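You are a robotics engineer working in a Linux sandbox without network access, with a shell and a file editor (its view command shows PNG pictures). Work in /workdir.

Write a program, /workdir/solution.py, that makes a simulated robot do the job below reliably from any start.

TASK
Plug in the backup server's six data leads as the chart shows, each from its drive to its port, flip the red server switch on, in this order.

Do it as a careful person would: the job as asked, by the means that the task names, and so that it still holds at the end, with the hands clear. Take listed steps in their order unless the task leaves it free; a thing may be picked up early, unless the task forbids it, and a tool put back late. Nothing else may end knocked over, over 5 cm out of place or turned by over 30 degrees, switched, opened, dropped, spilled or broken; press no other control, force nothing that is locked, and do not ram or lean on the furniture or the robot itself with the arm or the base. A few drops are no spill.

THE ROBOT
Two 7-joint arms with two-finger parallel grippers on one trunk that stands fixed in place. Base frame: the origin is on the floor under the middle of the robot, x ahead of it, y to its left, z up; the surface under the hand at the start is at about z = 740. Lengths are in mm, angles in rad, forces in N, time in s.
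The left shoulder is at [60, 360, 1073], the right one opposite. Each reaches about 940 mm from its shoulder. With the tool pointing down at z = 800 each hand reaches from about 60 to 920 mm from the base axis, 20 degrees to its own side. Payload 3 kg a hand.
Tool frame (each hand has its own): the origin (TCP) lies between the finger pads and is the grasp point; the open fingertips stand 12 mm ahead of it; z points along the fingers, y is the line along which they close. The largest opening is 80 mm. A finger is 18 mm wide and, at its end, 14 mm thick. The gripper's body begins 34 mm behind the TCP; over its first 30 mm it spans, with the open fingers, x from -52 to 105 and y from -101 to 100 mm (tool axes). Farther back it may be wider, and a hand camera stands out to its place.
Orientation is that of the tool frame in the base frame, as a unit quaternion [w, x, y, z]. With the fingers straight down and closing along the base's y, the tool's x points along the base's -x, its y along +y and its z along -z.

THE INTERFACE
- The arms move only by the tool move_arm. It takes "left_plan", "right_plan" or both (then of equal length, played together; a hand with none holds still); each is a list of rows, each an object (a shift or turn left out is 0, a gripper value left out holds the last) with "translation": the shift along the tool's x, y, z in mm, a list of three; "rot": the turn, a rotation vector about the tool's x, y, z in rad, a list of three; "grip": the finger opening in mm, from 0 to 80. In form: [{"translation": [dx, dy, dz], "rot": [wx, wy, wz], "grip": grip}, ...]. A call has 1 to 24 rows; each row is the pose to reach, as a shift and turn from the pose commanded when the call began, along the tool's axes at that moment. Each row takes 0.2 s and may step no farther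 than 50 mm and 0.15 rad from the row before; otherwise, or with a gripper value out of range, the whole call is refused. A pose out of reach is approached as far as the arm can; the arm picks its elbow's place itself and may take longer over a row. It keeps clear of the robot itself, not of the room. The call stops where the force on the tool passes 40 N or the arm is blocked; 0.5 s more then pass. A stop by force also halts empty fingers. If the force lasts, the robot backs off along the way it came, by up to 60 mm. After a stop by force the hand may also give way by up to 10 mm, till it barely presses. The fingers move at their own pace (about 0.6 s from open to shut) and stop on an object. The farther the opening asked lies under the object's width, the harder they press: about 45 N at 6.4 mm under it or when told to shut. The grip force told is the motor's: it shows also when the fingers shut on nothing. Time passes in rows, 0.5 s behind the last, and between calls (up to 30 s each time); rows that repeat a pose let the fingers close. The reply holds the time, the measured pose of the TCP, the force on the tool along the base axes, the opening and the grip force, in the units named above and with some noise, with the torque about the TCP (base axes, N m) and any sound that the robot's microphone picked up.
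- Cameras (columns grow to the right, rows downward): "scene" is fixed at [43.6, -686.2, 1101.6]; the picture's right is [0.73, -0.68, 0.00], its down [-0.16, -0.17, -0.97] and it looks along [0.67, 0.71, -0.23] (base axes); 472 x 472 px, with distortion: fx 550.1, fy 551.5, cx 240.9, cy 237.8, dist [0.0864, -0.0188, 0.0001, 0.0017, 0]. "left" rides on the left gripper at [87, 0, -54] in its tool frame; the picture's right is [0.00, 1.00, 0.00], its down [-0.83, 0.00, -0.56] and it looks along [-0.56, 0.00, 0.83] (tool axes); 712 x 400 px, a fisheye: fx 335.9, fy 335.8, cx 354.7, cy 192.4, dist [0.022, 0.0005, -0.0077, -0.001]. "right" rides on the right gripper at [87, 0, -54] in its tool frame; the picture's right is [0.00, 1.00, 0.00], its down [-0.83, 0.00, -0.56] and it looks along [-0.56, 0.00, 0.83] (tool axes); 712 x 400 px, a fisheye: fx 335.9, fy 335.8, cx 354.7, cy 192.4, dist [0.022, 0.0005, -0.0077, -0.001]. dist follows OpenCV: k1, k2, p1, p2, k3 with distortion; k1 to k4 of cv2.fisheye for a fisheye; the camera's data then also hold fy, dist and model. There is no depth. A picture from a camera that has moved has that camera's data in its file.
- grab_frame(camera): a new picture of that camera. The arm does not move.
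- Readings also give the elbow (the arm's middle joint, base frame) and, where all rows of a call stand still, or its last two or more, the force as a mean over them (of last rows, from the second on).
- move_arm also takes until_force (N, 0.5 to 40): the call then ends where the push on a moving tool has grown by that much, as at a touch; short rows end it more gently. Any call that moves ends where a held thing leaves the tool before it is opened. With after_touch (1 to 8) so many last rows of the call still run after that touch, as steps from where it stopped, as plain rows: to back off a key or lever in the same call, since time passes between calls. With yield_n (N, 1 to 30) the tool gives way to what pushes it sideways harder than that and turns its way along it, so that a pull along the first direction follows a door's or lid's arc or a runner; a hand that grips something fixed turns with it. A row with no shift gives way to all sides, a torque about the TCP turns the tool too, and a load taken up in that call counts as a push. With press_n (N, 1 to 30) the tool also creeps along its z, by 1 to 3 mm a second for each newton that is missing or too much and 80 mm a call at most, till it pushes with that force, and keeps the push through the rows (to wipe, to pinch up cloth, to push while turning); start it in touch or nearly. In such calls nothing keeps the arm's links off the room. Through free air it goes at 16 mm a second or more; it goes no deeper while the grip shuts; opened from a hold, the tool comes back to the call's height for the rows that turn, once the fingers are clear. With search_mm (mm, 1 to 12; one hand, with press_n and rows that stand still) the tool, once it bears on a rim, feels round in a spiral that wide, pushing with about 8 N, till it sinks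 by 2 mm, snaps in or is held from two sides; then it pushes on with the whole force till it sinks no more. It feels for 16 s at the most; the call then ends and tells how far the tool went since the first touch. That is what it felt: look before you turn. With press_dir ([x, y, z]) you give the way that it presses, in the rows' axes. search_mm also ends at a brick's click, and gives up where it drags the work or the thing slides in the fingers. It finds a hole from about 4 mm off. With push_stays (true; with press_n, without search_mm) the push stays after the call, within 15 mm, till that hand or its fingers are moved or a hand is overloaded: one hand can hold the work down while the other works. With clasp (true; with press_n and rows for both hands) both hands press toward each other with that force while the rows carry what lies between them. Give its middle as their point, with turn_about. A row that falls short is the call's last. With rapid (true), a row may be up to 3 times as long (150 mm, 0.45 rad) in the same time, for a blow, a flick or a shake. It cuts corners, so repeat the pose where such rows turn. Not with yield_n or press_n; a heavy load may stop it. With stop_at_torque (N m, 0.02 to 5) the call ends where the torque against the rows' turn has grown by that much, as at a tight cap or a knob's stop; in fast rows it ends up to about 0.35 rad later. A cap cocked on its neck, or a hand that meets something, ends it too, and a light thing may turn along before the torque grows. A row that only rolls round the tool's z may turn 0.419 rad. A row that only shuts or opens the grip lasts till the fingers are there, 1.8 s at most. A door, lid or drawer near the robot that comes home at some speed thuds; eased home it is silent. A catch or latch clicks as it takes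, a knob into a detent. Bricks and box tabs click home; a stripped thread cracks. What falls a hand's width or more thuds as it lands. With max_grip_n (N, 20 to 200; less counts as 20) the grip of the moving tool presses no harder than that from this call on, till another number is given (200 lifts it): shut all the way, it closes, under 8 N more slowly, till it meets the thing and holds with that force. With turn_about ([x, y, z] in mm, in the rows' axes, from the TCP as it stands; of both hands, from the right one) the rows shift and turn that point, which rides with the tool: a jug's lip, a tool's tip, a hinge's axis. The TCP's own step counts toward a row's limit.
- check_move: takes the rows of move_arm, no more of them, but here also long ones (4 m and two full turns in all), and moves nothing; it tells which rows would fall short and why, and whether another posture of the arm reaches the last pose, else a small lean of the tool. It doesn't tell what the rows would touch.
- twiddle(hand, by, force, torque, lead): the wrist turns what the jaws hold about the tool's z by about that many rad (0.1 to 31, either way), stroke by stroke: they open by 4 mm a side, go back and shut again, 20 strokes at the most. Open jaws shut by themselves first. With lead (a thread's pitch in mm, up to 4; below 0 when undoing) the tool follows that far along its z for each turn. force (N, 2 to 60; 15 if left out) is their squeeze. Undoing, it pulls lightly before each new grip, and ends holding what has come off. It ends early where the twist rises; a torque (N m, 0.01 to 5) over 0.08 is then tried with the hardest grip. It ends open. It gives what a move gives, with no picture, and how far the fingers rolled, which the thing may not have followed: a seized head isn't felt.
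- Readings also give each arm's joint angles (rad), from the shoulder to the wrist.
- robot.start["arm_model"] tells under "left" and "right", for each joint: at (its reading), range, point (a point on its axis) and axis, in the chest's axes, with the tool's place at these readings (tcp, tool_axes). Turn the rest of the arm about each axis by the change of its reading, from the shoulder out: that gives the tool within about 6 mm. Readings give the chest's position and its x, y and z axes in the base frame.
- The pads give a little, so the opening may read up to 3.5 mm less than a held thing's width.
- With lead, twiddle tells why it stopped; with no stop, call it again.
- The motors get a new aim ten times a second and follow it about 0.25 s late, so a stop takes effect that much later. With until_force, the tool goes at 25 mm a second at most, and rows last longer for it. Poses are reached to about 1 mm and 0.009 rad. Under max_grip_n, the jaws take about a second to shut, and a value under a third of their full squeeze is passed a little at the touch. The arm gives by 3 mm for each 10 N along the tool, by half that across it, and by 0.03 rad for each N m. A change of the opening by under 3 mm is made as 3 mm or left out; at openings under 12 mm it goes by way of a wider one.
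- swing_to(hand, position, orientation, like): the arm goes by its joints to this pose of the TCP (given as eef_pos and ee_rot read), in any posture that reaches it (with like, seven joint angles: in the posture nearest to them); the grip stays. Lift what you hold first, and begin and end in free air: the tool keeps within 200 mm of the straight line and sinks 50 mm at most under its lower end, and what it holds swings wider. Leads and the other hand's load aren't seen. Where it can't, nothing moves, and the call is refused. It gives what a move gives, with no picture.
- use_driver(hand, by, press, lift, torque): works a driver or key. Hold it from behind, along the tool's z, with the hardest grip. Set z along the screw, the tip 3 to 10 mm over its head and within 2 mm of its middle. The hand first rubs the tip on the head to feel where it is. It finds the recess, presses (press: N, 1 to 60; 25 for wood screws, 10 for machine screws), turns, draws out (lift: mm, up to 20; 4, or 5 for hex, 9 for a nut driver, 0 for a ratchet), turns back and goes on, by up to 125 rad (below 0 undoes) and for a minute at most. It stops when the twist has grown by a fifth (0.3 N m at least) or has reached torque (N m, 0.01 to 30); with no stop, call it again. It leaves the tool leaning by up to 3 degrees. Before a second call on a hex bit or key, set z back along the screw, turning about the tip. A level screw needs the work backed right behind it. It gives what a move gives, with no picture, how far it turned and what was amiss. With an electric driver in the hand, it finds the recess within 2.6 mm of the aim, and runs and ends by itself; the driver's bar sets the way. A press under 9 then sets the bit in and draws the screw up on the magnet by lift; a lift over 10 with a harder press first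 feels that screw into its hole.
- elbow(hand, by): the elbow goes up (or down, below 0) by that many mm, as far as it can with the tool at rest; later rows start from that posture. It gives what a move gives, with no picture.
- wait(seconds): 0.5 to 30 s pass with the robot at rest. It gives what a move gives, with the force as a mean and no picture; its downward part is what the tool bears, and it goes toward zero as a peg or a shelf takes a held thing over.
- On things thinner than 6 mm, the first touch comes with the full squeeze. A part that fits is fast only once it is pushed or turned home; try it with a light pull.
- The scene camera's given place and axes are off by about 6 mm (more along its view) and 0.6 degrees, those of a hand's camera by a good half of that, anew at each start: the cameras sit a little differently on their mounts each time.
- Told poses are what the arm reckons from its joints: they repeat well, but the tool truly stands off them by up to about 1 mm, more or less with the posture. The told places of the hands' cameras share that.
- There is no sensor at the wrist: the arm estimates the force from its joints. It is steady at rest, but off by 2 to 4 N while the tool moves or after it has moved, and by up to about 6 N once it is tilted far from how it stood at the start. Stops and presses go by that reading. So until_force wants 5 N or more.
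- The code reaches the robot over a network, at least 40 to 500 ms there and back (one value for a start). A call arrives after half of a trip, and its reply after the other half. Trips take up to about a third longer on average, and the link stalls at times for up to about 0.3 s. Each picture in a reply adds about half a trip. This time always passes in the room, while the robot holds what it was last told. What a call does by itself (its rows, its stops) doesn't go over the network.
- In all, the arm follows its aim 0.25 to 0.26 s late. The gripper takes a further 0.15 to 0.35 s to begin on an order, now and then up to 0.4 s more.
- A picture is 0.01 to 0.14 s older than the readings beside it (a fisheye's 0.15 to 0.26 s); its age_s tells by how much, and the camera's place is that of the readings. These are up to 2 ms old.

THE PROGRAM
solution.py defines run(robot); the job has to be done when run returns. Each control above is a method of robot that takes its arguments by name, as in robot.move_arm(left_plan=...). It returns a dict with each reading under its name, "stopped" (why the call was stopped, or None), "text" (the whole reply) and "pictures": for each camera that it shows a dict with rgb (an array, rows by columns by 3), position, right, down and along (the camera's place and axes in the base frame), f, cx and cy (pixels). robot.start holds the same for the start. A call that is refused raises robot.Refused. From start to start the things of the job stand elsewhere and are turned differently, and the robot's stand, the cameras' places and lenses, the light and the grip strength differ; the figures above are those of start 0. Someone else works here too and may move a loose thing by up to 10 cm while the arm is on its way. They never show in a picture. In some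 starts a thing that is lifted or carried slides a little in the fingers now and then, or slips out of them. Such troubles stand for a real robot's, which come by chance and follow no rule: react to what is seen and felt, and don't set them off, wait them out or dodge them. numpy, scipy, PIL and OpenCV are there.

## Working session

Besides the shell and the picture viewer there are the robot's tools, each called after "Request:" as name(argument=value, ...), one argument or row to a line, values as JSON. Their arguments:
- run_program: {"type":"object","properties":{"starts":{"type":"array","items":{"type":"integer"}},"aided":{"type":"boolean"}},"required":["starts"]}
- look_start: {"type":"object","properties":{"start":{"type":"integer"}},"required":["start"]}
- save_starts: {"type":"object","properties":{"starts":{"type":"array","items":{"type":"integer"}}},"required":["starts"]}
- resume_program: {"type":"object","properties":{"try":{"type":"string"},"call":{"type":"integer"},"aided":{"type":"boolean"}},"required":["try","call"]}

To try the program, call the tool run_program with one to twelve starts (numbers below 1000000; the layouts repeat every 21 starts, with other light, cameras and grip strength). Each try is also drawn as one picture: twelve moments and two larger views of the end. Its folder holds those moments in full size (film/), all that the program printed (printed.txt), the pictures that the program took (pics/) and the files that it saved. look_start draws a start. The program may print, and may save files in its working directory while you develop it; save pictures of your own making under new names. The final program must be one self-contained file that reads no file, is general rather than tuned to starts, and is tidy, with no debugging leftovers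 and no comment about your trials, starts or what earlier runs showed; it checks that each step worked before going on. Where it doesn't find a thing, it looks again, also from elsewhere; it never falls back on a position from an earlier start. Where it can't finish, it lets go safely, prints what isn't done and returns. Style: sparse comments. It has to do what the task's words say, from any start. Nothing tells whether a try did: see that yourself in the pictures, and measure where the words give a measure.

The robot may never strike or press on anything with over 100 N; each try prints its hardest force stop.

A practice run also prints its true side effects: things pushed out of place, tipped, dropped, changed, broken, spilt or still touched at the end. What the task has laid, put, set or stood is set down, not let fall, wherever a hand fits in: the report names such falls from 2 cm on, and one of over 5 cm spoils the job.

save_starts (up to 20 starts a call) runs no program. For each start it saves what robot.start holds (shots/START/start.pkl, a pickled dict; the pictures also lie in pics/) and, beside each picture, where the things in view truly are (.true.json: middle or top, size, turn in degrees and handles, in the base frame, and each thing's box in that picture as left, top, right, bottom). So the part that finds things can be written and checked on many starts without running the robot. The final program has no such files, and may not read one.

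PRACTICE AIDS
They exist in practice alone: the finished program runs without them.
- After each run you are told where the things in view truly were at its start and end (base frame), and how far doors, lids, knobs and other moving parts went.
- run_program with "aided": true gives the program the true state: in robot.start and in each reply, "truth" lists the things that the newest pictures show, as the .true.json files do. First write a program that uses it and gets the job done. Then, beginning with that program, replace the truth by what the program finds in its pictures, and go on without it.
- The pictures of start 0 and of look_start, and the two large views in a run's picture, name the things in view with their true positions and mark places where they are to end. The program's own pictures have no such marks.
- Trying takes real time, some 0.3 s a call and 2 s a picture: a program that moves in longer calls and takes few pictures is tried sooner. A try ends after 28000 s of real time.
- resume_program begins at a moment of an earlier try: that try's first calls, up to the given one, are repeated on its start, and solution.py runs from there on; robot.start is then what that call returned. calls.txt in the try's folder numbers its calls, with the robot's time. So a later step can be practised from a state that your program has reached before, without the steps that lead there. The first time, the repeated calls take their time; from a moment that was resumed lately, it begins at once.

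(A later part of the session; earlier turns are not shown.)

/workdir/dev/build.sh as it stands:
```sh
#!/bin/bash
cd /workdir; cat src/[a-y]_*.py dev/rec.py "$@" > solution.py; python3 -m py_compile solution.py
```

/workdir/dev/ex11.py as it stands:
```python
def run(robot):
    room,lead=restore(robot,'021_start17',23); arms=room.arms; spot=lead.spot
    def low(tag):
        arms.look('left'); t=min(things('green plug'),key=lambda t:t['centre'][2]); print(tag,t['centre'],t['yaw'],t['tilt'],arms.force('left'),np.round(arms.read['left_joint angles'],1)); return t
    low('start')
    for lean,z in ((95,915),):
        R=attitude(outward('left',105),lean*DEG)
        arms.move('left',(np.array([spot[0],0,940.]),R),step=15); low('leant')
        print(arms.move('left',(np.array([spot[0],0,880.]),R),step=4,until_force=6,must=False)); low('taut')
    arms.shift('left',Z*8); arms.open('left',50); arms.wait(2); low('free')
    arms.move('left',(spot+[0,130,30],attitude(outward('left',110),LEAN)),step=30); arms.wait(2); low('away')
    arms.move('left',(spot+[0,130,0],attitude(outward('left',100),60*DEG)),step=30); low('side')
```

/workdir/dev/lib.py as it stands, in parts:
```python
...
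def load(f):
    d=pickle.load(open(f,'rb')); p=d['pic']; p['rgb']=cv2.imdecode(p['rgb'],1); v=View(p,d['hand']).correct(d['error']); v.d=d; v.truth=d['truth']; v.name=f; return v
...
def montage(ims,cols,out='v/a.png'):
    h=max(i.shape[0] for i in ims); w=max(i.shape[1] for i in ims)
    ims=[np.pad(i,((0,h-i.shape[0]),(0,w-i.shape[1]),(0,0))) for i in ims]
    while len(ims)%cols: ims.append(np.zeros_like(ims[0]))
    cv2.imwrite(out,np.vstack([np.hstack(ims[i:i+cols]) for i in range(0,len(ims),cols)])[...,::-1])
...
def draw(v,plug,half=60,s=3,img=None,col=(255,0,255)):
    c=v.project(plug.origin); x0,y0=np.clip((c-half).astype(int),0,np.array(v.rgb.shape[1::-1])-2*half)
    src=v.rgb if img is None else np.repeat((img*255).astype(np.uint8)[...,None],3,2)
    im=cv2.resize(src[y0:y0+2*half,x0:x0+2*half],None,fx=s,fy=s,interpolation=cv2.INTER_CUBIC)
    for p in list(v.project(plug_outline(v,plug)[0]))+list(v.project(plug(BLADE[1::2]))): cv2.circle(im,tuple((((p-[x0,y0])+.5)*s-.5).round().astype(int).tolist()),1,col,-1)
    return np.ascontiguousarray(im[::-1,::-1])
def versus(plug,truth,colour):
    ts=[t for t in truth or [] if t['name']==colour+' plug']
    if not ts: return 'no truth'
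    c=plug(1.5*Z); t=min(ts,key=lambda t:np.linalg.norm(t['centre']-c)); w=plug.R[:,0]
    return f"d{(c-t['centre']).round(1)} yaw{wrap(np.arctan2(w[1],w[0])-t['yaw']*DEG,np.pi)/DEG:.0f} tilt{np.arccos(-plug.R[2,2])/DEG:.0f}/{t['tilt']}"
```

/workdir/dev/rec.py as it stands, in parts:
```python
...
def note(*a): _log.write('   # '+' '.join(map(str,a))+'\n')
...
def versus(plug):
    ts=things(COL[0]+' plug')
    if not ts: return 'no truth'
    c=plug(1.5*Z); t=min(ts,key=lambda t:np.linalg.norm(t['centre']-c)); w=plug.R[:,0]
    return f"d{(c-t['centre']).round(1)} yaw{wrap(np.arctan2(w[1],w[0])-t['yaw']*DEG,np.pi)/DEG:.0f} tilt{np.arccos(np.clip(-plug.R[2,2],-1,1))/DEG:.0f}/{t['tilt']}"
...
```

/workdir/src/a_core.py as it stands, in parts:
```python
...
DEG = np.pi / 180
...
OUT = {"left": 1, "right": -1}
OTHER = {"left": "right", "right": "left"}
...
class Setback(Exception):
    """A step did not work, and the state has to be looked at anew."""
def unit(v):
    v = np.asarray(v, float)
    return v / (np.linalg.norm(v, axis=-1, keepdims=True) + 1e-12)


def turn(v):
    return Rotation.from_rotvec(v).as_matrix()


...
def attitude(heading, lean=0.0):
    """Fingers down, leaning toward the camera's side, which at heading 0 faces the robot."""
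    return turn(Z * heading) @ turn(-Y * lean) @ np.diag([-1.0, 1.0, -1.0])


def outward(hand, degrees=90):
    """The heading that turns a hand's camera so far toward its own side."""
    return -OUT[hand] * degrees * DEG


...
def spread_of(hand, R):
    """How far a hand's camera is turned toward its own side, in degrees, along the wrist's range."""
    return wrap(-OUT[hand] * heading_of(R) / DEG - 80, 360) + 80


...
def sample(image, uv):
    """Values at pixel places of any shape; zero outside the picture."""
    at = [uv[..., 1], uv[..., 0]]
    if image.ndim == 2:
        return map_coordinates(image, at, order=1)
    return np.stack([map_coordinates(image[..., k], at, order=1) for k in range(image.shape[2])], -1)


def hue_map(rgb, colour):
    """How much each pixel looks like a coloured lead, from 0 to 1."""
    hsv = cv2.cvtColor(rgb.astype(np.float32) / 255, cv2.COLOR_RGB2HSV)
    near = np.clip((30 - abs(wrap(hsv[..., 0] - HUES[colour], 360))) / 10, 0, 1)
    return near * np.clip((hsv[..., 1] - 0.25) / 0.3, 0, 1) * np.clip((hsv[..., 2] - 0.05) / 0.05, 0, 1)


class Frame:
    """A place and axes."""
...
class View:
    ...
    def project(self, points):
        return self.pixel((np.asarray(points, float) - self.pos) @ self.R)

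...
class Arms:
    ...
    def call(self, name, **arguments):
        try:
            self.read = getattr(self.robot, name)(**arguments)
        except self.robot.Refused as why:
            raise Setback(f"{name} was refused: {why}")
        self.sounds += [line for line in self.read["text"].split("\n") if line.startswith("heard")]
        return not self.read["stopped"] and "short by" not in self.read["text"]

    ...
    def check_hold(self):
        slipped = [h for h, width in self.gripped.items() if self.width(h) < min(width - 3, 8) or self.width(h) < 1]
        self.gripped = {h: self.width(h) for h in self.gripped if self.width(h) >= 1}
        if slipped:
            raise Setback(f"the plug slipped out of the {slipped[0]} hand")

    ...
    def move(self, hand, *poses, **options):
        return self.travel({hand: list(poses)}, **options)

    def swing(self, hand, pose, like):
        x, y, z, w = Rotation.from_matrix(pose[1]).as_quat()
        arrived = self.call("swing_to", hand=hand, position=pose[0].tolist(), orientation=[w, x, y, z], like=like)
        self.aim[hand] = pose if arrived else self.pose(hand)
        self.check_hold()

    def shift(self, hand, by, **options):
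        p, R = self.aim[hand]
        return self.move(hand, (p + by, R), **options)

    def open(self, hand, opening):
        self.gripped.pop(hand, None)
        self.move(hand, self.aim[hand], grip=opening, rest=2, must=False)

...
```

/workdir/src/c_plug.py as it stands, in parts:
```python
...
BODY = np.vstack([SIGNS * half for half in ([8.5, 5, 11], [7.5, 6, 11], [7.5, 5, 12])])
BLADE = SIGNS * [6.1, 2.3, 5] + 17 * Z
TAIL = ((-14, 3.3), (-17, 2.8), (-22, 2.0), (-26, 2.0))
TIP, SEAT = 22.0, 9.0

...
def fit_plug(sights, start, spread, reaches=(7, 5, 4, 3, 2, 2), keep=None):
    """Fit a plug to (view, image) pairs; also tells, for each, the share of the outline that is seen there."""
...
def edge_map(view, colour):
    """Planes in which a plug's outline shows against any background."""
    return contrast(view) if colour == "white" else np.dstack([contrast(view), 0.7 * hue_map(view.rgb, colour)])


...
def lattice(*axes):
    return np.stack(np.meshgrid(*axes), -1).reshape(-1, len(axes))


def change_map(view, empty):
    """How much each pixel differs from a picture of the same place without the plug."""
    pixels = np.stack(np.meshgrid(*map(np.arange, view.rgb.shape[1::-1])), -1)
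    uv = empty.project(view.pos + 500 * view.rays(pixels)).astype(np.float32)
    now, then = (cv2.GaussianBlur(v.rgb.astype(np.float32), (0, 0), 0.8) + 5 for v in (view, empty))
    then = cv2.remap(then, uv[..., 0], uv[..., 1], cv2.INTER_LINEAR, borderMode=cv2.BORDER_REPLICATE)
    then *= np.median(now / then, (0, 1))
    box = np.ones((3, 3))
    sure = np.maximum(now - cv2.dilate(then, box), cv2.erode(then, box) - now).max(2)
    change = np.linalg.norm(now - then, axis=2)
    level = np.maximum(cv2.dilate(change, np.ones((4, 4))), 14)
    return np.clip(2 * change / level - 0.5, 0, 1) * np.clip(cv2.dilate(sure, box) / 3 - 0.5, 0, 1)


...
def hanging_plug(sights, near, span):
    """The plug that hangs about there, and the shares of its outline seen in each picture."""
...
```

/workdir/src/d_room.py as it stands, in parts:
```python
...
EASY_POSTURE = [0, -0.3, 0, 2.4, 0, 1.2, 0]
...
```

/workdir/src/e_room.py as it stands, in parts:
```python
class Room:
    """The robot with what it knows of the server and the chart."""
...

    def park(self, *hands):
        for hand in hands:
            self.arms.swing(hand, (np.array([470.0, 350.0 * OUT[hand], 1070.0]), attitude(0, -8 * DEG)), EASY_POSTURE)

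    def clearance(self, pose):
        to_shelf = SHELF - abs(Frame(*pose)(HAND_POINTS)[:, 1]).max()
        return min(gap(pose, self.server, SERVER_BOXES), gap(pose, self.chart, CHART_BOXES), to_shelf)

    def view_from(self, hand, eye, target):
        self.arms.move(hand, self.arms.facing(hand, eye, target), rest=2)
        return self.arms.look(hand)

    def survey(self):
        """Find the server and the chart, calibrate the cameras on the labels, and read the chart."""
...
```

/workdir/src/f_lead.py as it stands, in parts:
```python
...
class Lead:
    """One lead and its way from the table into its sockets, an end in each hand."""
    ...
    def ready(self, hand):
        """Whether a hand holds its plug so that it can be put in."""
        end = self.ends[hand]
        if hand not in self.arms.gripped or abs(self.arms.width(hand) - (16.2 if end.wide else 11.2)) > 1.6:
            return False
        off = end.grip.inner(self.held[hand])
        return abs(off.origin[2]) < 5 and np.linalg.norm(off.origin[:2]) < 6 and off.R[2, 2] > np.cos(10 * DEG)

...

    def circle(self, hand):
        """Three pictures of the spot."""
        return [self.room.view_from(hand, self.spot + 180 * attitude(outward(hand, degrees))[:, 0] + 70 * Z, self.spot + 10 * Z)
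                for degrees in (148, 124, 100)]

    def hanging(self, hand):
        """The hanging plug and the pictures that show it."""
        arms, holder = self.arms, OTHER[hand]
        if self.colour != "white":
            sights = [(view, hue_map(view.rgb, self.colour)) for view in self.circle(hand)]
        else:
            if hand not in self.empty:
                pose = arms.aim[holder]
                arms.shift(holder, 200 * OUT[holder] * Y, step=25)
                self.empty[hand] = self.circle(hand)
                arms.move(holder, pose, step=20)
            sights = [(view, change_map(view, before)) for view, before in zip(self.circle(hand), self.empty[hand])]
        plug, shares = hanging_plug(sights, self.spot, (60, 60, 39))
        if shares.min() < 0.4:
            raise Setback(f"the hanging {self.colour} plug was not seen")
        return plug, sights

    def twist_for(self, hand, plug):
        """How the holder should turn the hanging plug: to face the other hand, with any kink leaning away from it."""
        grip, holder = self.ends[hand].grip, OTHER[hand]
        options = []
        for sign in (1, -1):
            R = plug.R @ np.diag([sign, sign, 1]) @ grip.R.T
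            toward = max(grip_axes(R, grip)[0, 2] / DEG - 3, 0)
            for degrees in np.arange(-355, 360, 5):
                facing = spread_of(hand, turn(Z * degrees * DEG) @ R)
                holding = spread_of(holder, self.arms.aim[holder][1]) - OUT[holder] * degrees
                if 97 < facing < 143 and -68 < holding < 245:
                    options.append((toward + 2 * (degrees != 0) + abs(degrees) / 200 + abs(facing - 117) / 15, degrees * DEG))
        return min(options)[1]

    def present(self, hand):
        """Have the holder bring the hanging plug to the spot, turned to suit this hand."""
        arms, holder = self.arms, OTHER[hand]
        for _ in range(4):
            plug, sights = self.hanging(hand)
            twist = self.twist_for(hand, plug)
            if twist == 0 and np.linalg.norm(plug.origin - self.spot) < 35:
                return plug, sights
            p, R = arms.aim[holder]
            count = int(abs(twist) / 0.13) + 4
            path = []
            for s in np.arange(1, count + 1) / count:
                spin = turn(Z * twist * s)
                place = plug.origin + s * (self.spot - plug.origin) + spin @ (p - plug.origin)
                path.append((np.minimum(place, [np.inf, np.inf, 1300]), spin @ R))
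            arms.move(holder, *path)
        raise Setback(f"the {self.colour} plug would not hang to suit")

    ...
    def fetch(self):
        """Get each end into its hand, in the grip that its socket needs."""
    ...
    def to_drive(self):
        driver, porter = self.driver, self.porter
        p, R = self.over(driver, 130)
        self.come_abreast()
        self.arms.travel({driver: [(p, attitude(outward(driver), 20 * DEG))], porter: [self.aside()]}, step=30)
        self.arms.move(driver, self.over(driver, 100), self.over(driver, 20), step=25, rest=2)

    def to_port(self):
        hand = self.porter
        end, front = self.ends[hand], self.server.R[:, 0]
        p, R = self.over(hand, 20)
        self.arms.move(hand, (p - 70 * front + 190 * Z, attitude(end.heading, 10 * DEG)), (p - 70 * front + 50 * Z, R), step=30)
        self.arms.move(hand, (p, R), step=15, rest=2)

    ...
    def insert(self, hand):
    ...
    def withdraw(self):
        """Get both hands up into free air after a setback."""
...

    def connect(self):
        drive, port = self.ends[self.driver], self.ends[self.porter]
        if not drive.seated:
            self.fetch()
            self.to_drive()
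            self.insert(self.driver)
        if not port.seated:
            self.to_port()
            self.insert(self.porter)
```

View /workdir/v/a.png

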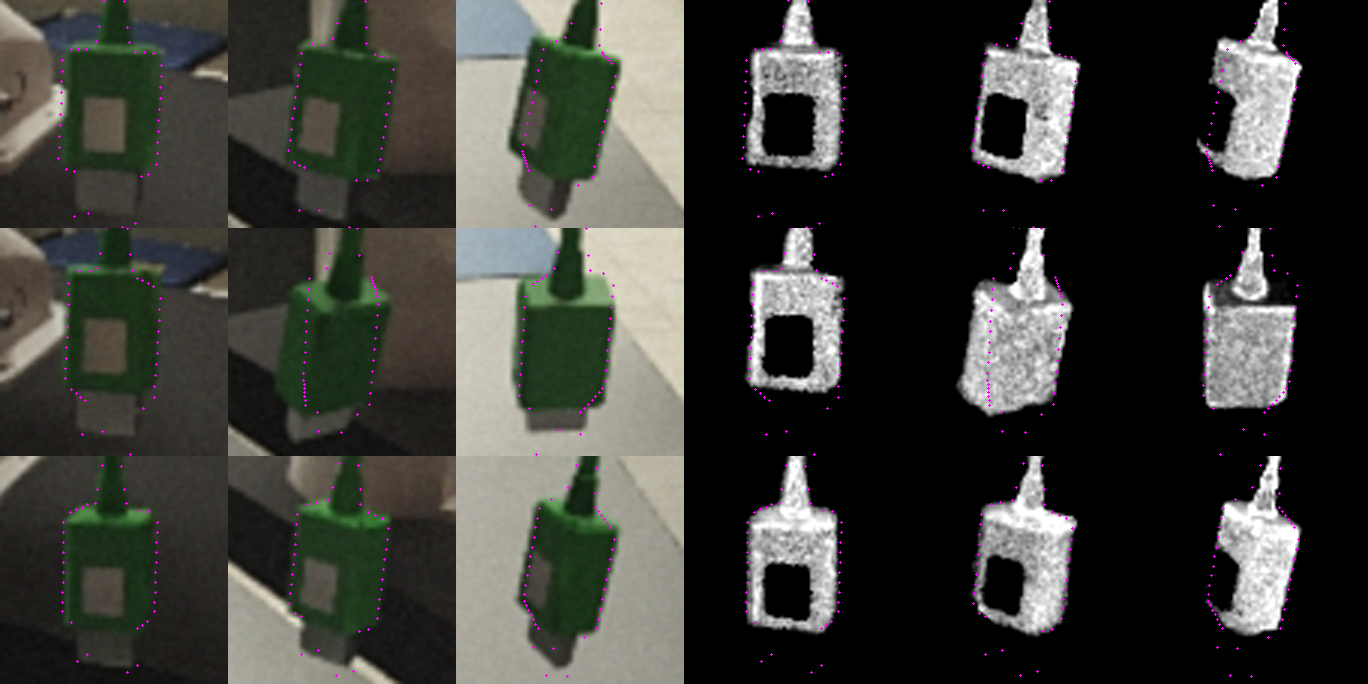

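```bash
cd /workdir; cat > dev/tr.py <<'EOF'
exec(open('/workdir/dev/lib.py').read())
for f in sys.argv[1:]:
    d=pickle.load(open(f,'rb')); ts=sorted([t for t in d['truth'] if t['name']==d['colour']+' plug'],key=lambda t:t['centre'][2])
    print(f.split('/')[-1][:-3],round(d['time'],1),[(t['centre'],t['yaw'],t['tilt']) for t in ts])
EOF
python3 dev/tr.py runs/023_start17/0{16,17,18,19,20,21,22,26,27,28,29,30,31}*
```

```text
016r_ghanging 67.0 [([407.0, -3.0, 932.0], 6.0, 2), ([400.0, 66.0, 1276.0], 180.0, 90)]
017r_ghanging 68.8 [([407.0, -3.0, 932.0], 6.0, 2), ([400.0, 66.0, 1276.0], 180.0, 90)]
018r_ghanging 70.5 [([407.0, -3.0, 932.0], 6.0, 2), ([400.0, 67.0, 1276.0], 180.0, 90)]
019r_ghanging 76.5 [([404.0, -2.0, 931.0], -63.0, 3), ([462.0, 30.0, 1276.0], 110.0, 90)]
020r_ghanging 78.2 [([404.0, -2.0, 931.0], -63.0, 3), ([463.0, 30.0, 1276.0], 110.0, 90)]
021r_ghanging 80.0 [([404.0, -2.0, 931.0], -63.0, 3), ([462.0, 30.0, 1276.0], 110.0, 90)]
022r_gcatch 82.1 [([404.0, -2.0, 931.0], -63.0, 3), ([463.0, 31.0, 1276.0], 110.0, 90)]
026l_ghanging 102.2 [([390.0, -1.0, 933.0], -73.0, 14), ([400.0, -70.0, 1244.0], -90.0, 48)]
027l_ghanging 104.7 [([390.0, -1.0, 933.0], -73.0, 14), ([400.0, -70.0, 1244.0], -90.0, 48)]
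028l_ghanging 106.5 [([390.0, -1.0, 933.0], -73.0, 14), ([400.0, -71.0, 1244.0], -90.0, 48)]
029l_ghanging 115.0 [([390.0, -1.0, 933.0], -73.0, 14), ([331.0, 12.0, 1243.0], 161.0, 48)]
030l_ghanging 116.8 [([394.0, 0.0, 931.0], 178.0, 14), ([331.0, 12.0, 1242.0], 161.0, 48)]
031l_ghanging 118.7 [([394.0, 0.0, 931.0], 178.0, 14), ([331.0, 12.0, 1242.0], 161.0, 48)]
```

```bash
cd /workdir; cat > dev/ed.py <<'EOF'
def sub(f,*pairs):
    f='/workdir/'+f; s=open(f).read()
    for a,b in pairs:
        assert a in s,(f,a); s=s.replace(a,b)
    open(f,'w').write(s)
def between(f,a,b,new):
    f='/workdir/'+f; s=open(f).read(); i=s.index(a); j=s.index(b,i+1) if b else len(s)
    open(f,'w').write(s[:i]+new+s[j:])
EOF
python3 - <<'EOF'
exec(open('/workdir/dev/ed.py').read())
between('src/c_plug.py','def hanging_plug',None,'''def hanging_plug(masks, edges, near, span):
    """The plug that hangs about there, and the shares of its outline seen in each picture."""
    places = near + lattice(*[np.arange(-s, s + 1, 3.0) for s in span])
    cords, vote = [], 0
    for view, image in masks:
        scale = view.f[0] / np.linalg.norm(near - view.pos)
        small, wide, large = (cv2.blur(image, (int(a * scale), int(b * scale))) for a, b in ((13, 22), (40, 22), (30, 60)))
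        cords.append(cv2.GaussianBlur(image, (0, 0), 1.5 * scale) - cv2.GaussianBlur(image, (0, 0), 6 * scale))
        vote = vote + sample(small - 0.6 * wide - 0.6 * large, view.project(places))
    axes = unit(lattice(*[np.arange(-1.2, 1.21, 0.08)] * 2, [-1]))
    starts = []
    for _ in range(6):
        at = vote.argmax()
        tails = places[at] - axes[:, None] * np.array([20, 27, 34])[:, None]
        cord = sum(sample(c, view.project(tails)).mean(1) for (view, _), c in zip(masks, cords))
        starts.append((vote[at] + 1.5 * cord.max(), places[at], axes[cord.argmax()]))
        vote[np.linalg.norm(places - places[at], axis=1) < 15] = -np.inf
    spread, fits = [10, 10, 10, 0.3, 0.3, 0.5], []
    for _, place, axis in sorted(starts, key=lambda s: -s[0])[:2]:
        width = unit(np.cross(Y, axis))
        R = np.array([width, np.cross(axis, width), axis]).T
        for twist in np.arange(0, 180, 22.5) * DEG:
            rough, _ = fit_plug(masks, Frame(place, R @ turn(Z * twist)), spread[:5] + [0.05], (7, 5, 4))
            fits.append(fit_plug(edges, rough, spread, (4, 3, 2, 2)))
    return fit_plug(edges, max(fits, key=lambda f: f[1].sum())[0], spread, (3, 2, 2, 2))


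''')
EOF
cat > dev/t5.py <<'EOF'
exec(open('/workdir/dev/lib.py').read())
ims=[]
for run,first in (('023_start17',16),('023_start17',19),('023_start17',26),('023_start17',29),('021_start17',16),('021_start17',19),('021_start17',24),('021_start17',27)):
    V=[load(glob.glob(f'runs/{run}/{n:03d}*')[0]) for n in range(first,first+3)]; col=V[0].d['colour']
    S=[(v,hue_map(v.rgb,col)) for v in V]; E=[(v,edge_map(v,col)) for v in V]; t=time.time()
    p,sh=hanging_plug(S,E,V[0].d['spot'],(60,60,39)); print(versus(p,V[0].truth,col),sh,round(time.time()-t,1))
    ims+=[draw(v,p,38) for v,m in S]
montage(ims,6)
EOF
sed -i 's/list(v.project(plug_outline(v,plug)\[0\]))+list(v.project(plug(BLADE\[1::2\])))/v.project(plug_outline(v,plug,True)[0])/' dev/lib.py; python3 dev/t5.py
```

```text
d[ 0.   1.1 -2.7] yaw3 tilt3/2 [0.84 0.86 0.87] 0.4
d[ 0.   1.1 -2.3] yaw-0 tilt2/3 [0.74 0.92 0.83] 0.4
d[ 0.1 -0.4 -1.5] yaw-5 tilt12/14 [0.65 0.76 0.82] 0.4
d[ 4.5  0.8 -3.7] yaw67 tilt16/14 [0.37 0.82 0.91] 0.4
d[-0.4  1.9 -2.3] yaw3 tilt5/3 [0.9  0.93 0.93] 0.4
d[-0.5  1.1 -0.6] yaw-0 tilt2/3 [0.75 0.89 0.86] 0.4
d[ 0.8 -0.1 -2.7] yaw-5 tilt10/13 [0.9  0.86 0.84] 0.4
d[ 0.3 -0.2 -2.7] yaw-0 tilt11/13 [0.86 0.85 0.88] 0.4
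```

View /workdir/v/a.png

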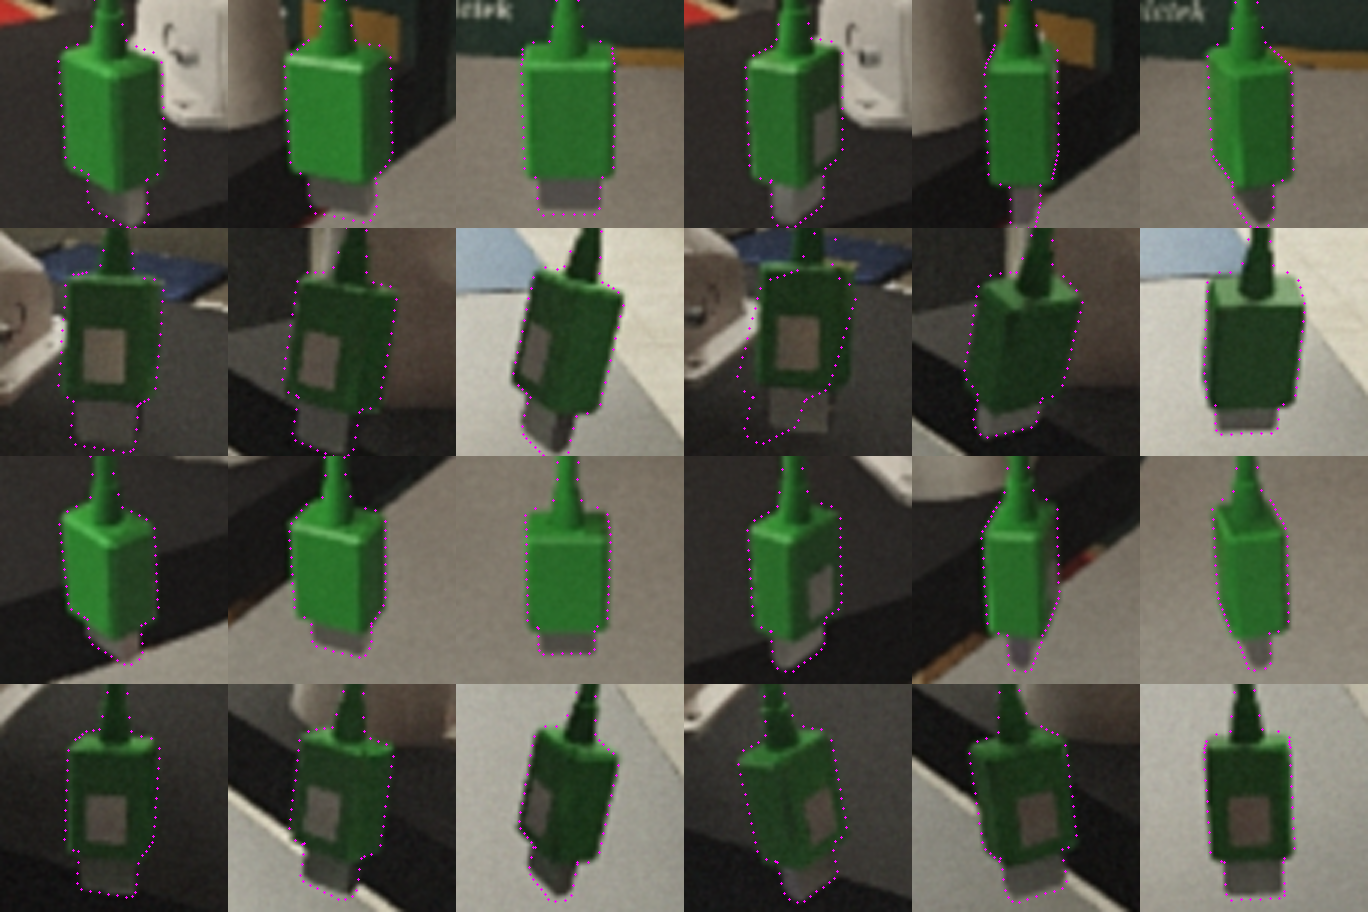

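```bash
cd /workdir; python3 - <<'EOF'
exec(open('/workdir/dev/ed.py').read())
sub('src/c_plug.py',("SIGNS * [6.1, 2.3, 5] + 17 * Z","SIGNS * [6.1, 2.3, 4.5] + 16.5 * Z"),("TIP, SEAT = 22.0, 9.0","TIP, SEAT = 21.0, 8.0"))
sub('dev/lib.py',("plug(1.5*Z)","plug(0.5*Z)")); sub('dev/rec.py',("plug(1.5*Z)","plug(0.5*Z)"))
between('src/e_room.py','    def park','    def clearance','''    def park(self, *hands):
        """Take empty hands up to their own sides, with the elbows upright."""
        for hand in hands:
            pose = np.array([470.0, 350.0 * OUT[hand], 1070.0]), attitude(0, -8 * DEG)
            if not self.arms.swing(hand, pose, EASY_POSTURE):
                self.arms.move(hand, pose, must=False)
                self.arms.swing(hand, pose, EASY_POSTURE)

''')
between('src/a_core.py','    def swing','    def shift','''    def swing(self, hand, pose, like):
        x, y, z, w = Rotation.from_matrix(pose[1]).as_quat()
        try:
            arrived = self.call("swing_to", hand=hand, position=pose[0].tolist(), orientation=[w, x, y, z], like=like)
        except Setback:
            return False
        self.aim[hand] = pose if arrived else self.pose(hand)
        self.check_hold()
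        return arrived

''')
between('src/f_lead.py','    def circle','    def twist_for','''    def circle(self, hand):
        """Three pictures of the spot, beginning with the nearer end."""
        headings = sorted((146, 123, 100), key=lambda degrees: -degrees * np.sign(spread_of(hand, self.arms.aim[hand][1]) - 115))
        views = {degrees: self.room.view_from(hand, self.spot + 195 * attitude(outward(hand, degrees))[:, 0] + 55 * Z, self.spot + 10 * Z)
                 for degrees in headings}
        return [views[degrees] for degrees in sorted(views)]

    def hanging(self, hand):
        """The hanging plug, and the pictures that show it with their edges."""
        arms, holder = self.arms, OTHER[hand]
        for _ in range(3):
            if self.colour == "white" and hand not in self.empty:
                pose = arms.aim[holder]
                arms.shift(holder, 200 * OUT[holder] * Y, step=25)
                self.empty[hand] = self.circle(hand)
                arms.move(holder, pose, step=20, rest=5)
            views = self.circle(hand)
            if self.colour == "white":
                masks = [(view, change_map(view, before)) for view, before in zip(views, self.empty[hand])]
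            else:
                masks = [(view, hue_map(view.rgb, self.colour)) for view in views]
            edges = [(view, edge_map(view, self.colour)) for view in views]
            plug, shares = hanging_plug(masks, edges, self.spot, (60, 60, 39))
            if shares.min() > 0.45 and shares.mean() > 0.6:
                return plug, edges
        self.empty.clear()
        raise Setback(f"the hanging {self.colour} plug was not seen")

''')
sub('src/f_lead.py',("            arms.move(holder, *path)\n","            arms.move(holder, *path, rest=8)\n"))
between('src/f_lead.py','    def connect',None,'''    def connect(self):
        """Seat both ends, from whatever state the lead is in; tells whether that worked."""
        drive, port = self.ends[self.driver], self.ends[self.porter]
        for attempt in range(4):
            try:
                if attempt:
                    self.withdraw()
                if not drive.seated:
                    self.fetch()
                    self.to_drive()
                    self.insert(self.driver)
                if not self.ready(self.porter):
                    return False
                if not port.seated:
                    self.to_port()
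                    self.insert(self.porter)
                return True
            except Setback as why:
                print(f"{self.arms.read['time']:.0f} s: {why}")
        return False


''')
sub('src/c_plug.py',("np.clip(cv2.dilate(sure, box) / 3 - 0.5, 0, 1)","np.clip(cv2.dilate(cv2.blur(sure, (3, 3)), box) / 4 - 1, 0, 1)"))
EOF
cat > dev/ex10.py <<'EOF'
def run(robot):
    room=Room(robot)
    try:
        rows=room.survey()
        for k in (2,1,0,3,4,5):
            lead=Lead(room,*rows[k]); note('LEAD',rows[k],[e.wide for e in lead.ends.values()])
            if not lead.connect(): print('FAILED',rows[k]); break
    except Setback as e: print('SETBACK',COL[0],e)
    print(round(room.arms.read['time']))
EOF
dev/build.sh dev/ex10.py
```

```text
(no output)
```

Request:
run_program(
  starts=[0,17,8],
  aided=true,
)

```text
start 0: the program ran to its end; ended at 1126 s after 752 calls; force stops 0; side effects: none; picture: runs/024_start0/film.png
truly, at the start (base frame, mm): red data lead middle [552.0, 209.0, 743.0]; red plug middle [449.0, 239.0, 746.0], turned -98.0 degrees; red plug middle [442.0, 192.0, 746.0], turned -98.0 degrees; yellow data lead middle [603.0, -272.0, 743.0]; yellow plug middle [510.0, -216.0, 746.0], turned -112.0 degrees; yellow plug middle [493.0, -261.0, 746.0], turned -112.0 degrees; green data lead middle [682.0, 455.0, 744.0]; green plug middle [603.0, 533.0, 746.0], turned -125.0 degrees; green plug middle [587.0, 499.0, 746.0], turned -128.0 degrees; blue data lead middle [778.0, -306.0, 743.0]; blue plug middle [669.0, -317.0, 746.0], turned -71.0 degrees; blue plug middle [684.0, -363.0, 746.0], turned -71.0 degrees; white data lead middle [703.0, 378.0, 744.0]; white plug middle [597.0, 381.0, 746.0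], turned -78.0 degrees; white plug middle [597.0, 341.0, 746.0], turned -84.0 degrees; purple data lead middle [582.0, -53.0, 743.0]
truly, at the end (base frame, mm): red data lead middle [718.0, 134.0, 840.0]; red plug middle [639.0, 94.0, 792.0], turned 180.0 degrees; red plug middle [777.0, 132.0, 870.0], turned 178.0 degrees; yellow data lead middle [743.0, 5.0, 867.0]; yellow plug middle [777.0, 92.0, 870.0], turned 178.0 degrees; yellow plug middle [638.0, 14.0, 792.0], turned -179.0 degrees; green data lead middle [709.0, 68.0, 837.0]; green plug middle [639.0, 134.0, 792.0], turned 177.0 degrees; green plug middle [776.0, 52.0, 870.0], turned 179.0 degrees; blue data lead middle [704.0, -40.0, 862.0]; blue plug middle [776.0, 12.0, 870.0], turned 0.0 degrees; blue plug middle [637.0, -66.0, 792.0], turned -1.0 degrees; white data lead middle [713.0, 40.0, 868.0]; white plug middle [775.0, -28.0, 870.0], turned 0.0 degrees; white plug middle [639.0, 54.0, 792.0], turned 1.0 degrees; purple data lead middle [712.0, 3.0, 903.0]
131 s: the plug slipped out of the left hand
158 s: a move ended early: out of reach
402 s: the yellow plug would not hang to suit
522 s: a move ended early: out of reach
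781 s: the white plug was not taken
1126

start 17: the program ran to its end; ended at 943 s after 642 calls; force stops 0; side effects: none; picture: runs/024_start17/film.png
truly, at the start (base frame, mm): red data lead middle [651.0, 130.0, 744.0]; red plug middle [574.0, 208.0, 746.0], turned -124.0 degrees; red plug middle [548.0, 168.0, 746.0], turned -123.0 degrees; yellow data lead middle [708.0, -391.0, 743.0]; yellow plug middle [609.0, -345.0, 746.0], turned -102.0 degrees; yellow plug middle [599.0, -392.0, 746.0], turned -102.0 degrees; green data lead middle [707.0, 401.0, 743.0]; green plug middle [606.0, 442.0, 746.0], turned -99.0 degrees; green plug middle [598.0, 395.0, 746.0], turned -99.0 degrees; blue data lead middle [719.0, -524.0, 743.0]; blue plug middle [622.0, -474.0, 746.0], turned -105.0 degrees; blue plug middle [610.0, -520.0, 746.0], turned -105.0 degrees; white data lead middle [589.0, 208.0, 743.0]; white plug middle [502.0, 274.0, 746.0], turned -115.0 degrees; white plug middle [482.0, 230.0, 746.0], turned -115.0 degrees; purple data lead middle [531.0, -152.0, 743.0]
truly, at the end (base frame, mm): red data lead middle [695.0, -27.0, 887.0]; red plug middle [748.0, 57.0, 870.0], turned -174.0 degrees; red plug middle [615.0, 2.0, 792.0], turned -175.0 degrees; yellow data lead middle [697.0, -48.0, 848.0]; yellow plug middle [624.0, -77.0, 792.0], turned -176.0 degrees; yellow plug middle [753.0, 17.0, 870.0], turned -175.0 degrees; green data lead middle [689.0, -10.0, 840.0]; green plug middle [611.0, 42.0, 792.0], turned -176.0 degrees; green plug middle [756.0, -23.0, 870.0], turned -174.0 degrees; blue data lead middle [700.0, -99.0, 839.0]; blue plug middle [761.0, -63.0, 870.0], turned 7.0 degrees; blue plug middle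 [632.0, -157.0, 792.0], turned 7.0 degrees; white data lead middle [695.0, -53.0, 859.0]; white plug middle [765.0, -102.0, 870.0], turned 6.0 degrees; white plug middle [619.0, -37.0, 792.0], turned 7.0 degrees; purple data lead middle [711.0, -150.0, 840.0]
82 s: a move ended early: out of reach
133 s: a move ended early: out of reach
353 s: the red plug was not taken
639 s: the white plug was not taken
653 s: the white plug was not taken
943

start 8: the program ran to its end; ended at 1332 s after 749 calls; force stops 0; side effects: none; picture: runs/024_start8/film.png
truly, at the start (base frame, mm): red data lead middle [505.0, 300.0, 743.0]; red plug middle [395.0, 299.0, 746.0], turned -77.0 degrees; red plug middle [406.0, 252.0, 746.0], turned -77.0 degrees; yellow data lead middle [762.0, -204.0, 743.0]; yellow plug middle [654.0, -233.0, 746.0], turned -66.0 degrees; yellow plug middle [679.0, -270.0, 746.0], turned -62.0 degrees; green data lead middle [586.0, 487.0, 743.0]; green plug middle [484.0, 525.0, 746.0], turned -98.0 degrees; green plug middle [477.0, 478.0, 746.0], turned -98.0 degrees; blue data lead middle [609.0, -421.0, 743.0]; blue plug middle [526.0, -350.0, 746.0], turned -118.0 degrees; blue plug middle [504.0, -393.0, 746.0], turned -118.0 degrees; white data lead middle [586.0, 384.0, 743.0]; white plug middle [481.0, 414.0, 746.0], turned -93.0 degrees; white plug middle [478.0, 366.0, 746.0], turned -93.0 degrees; purple data lead middle [644.0, -159.0, 743.0]
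truly, at the end (base frame, mm): red data lead middle [564.0, 92.0, 891.0]; red plug middle [619.0, 171.0, 870.0], turned -178.0 degrees; red plug middle [482.0, 124.0, 792.0], turned -177.0 degrees; yellow data lead middle [594.0, 49.0, 872.0]; yellow plug middle [621.0, 132.0, 870.0], turned -177.0 degrees; yellow plug middle [488.0, 44.0, 792.0], turned 1.0 degrees; green data lead middle [555.0, 105.0, 840.0]; green plug middle [481.0, 164.0, 792.0], turned -179.0 degrees; green plug middle [623.0, 92.0, 870.0], turned -178.0 degrees; blue data lead middle [565.0, -1.0, 846.0]; blue plug middle [626.0, 51.0, 870.0], turned 5.0 degrees; blue plug middle [492.0, -36.0, 792.0], turned 1.0 degrees; white data lead middle [560.0, 77.0, 863.0]; white plug middle [627.0, 12.0, 870.0], turned 4.0 degrees; white plug middle [485.0, 84.0, 792.0], turned 5.0 degrees; purple data lead middle [563.0, 39.0, 904.0]
95 s: a move ended early: out of reach
234 s: the yellow plug was not taken
369 s: a move ended early: out of reach
1046 s: the white plug did not go in
1160 s: a move ended early: out of reach
1332
```

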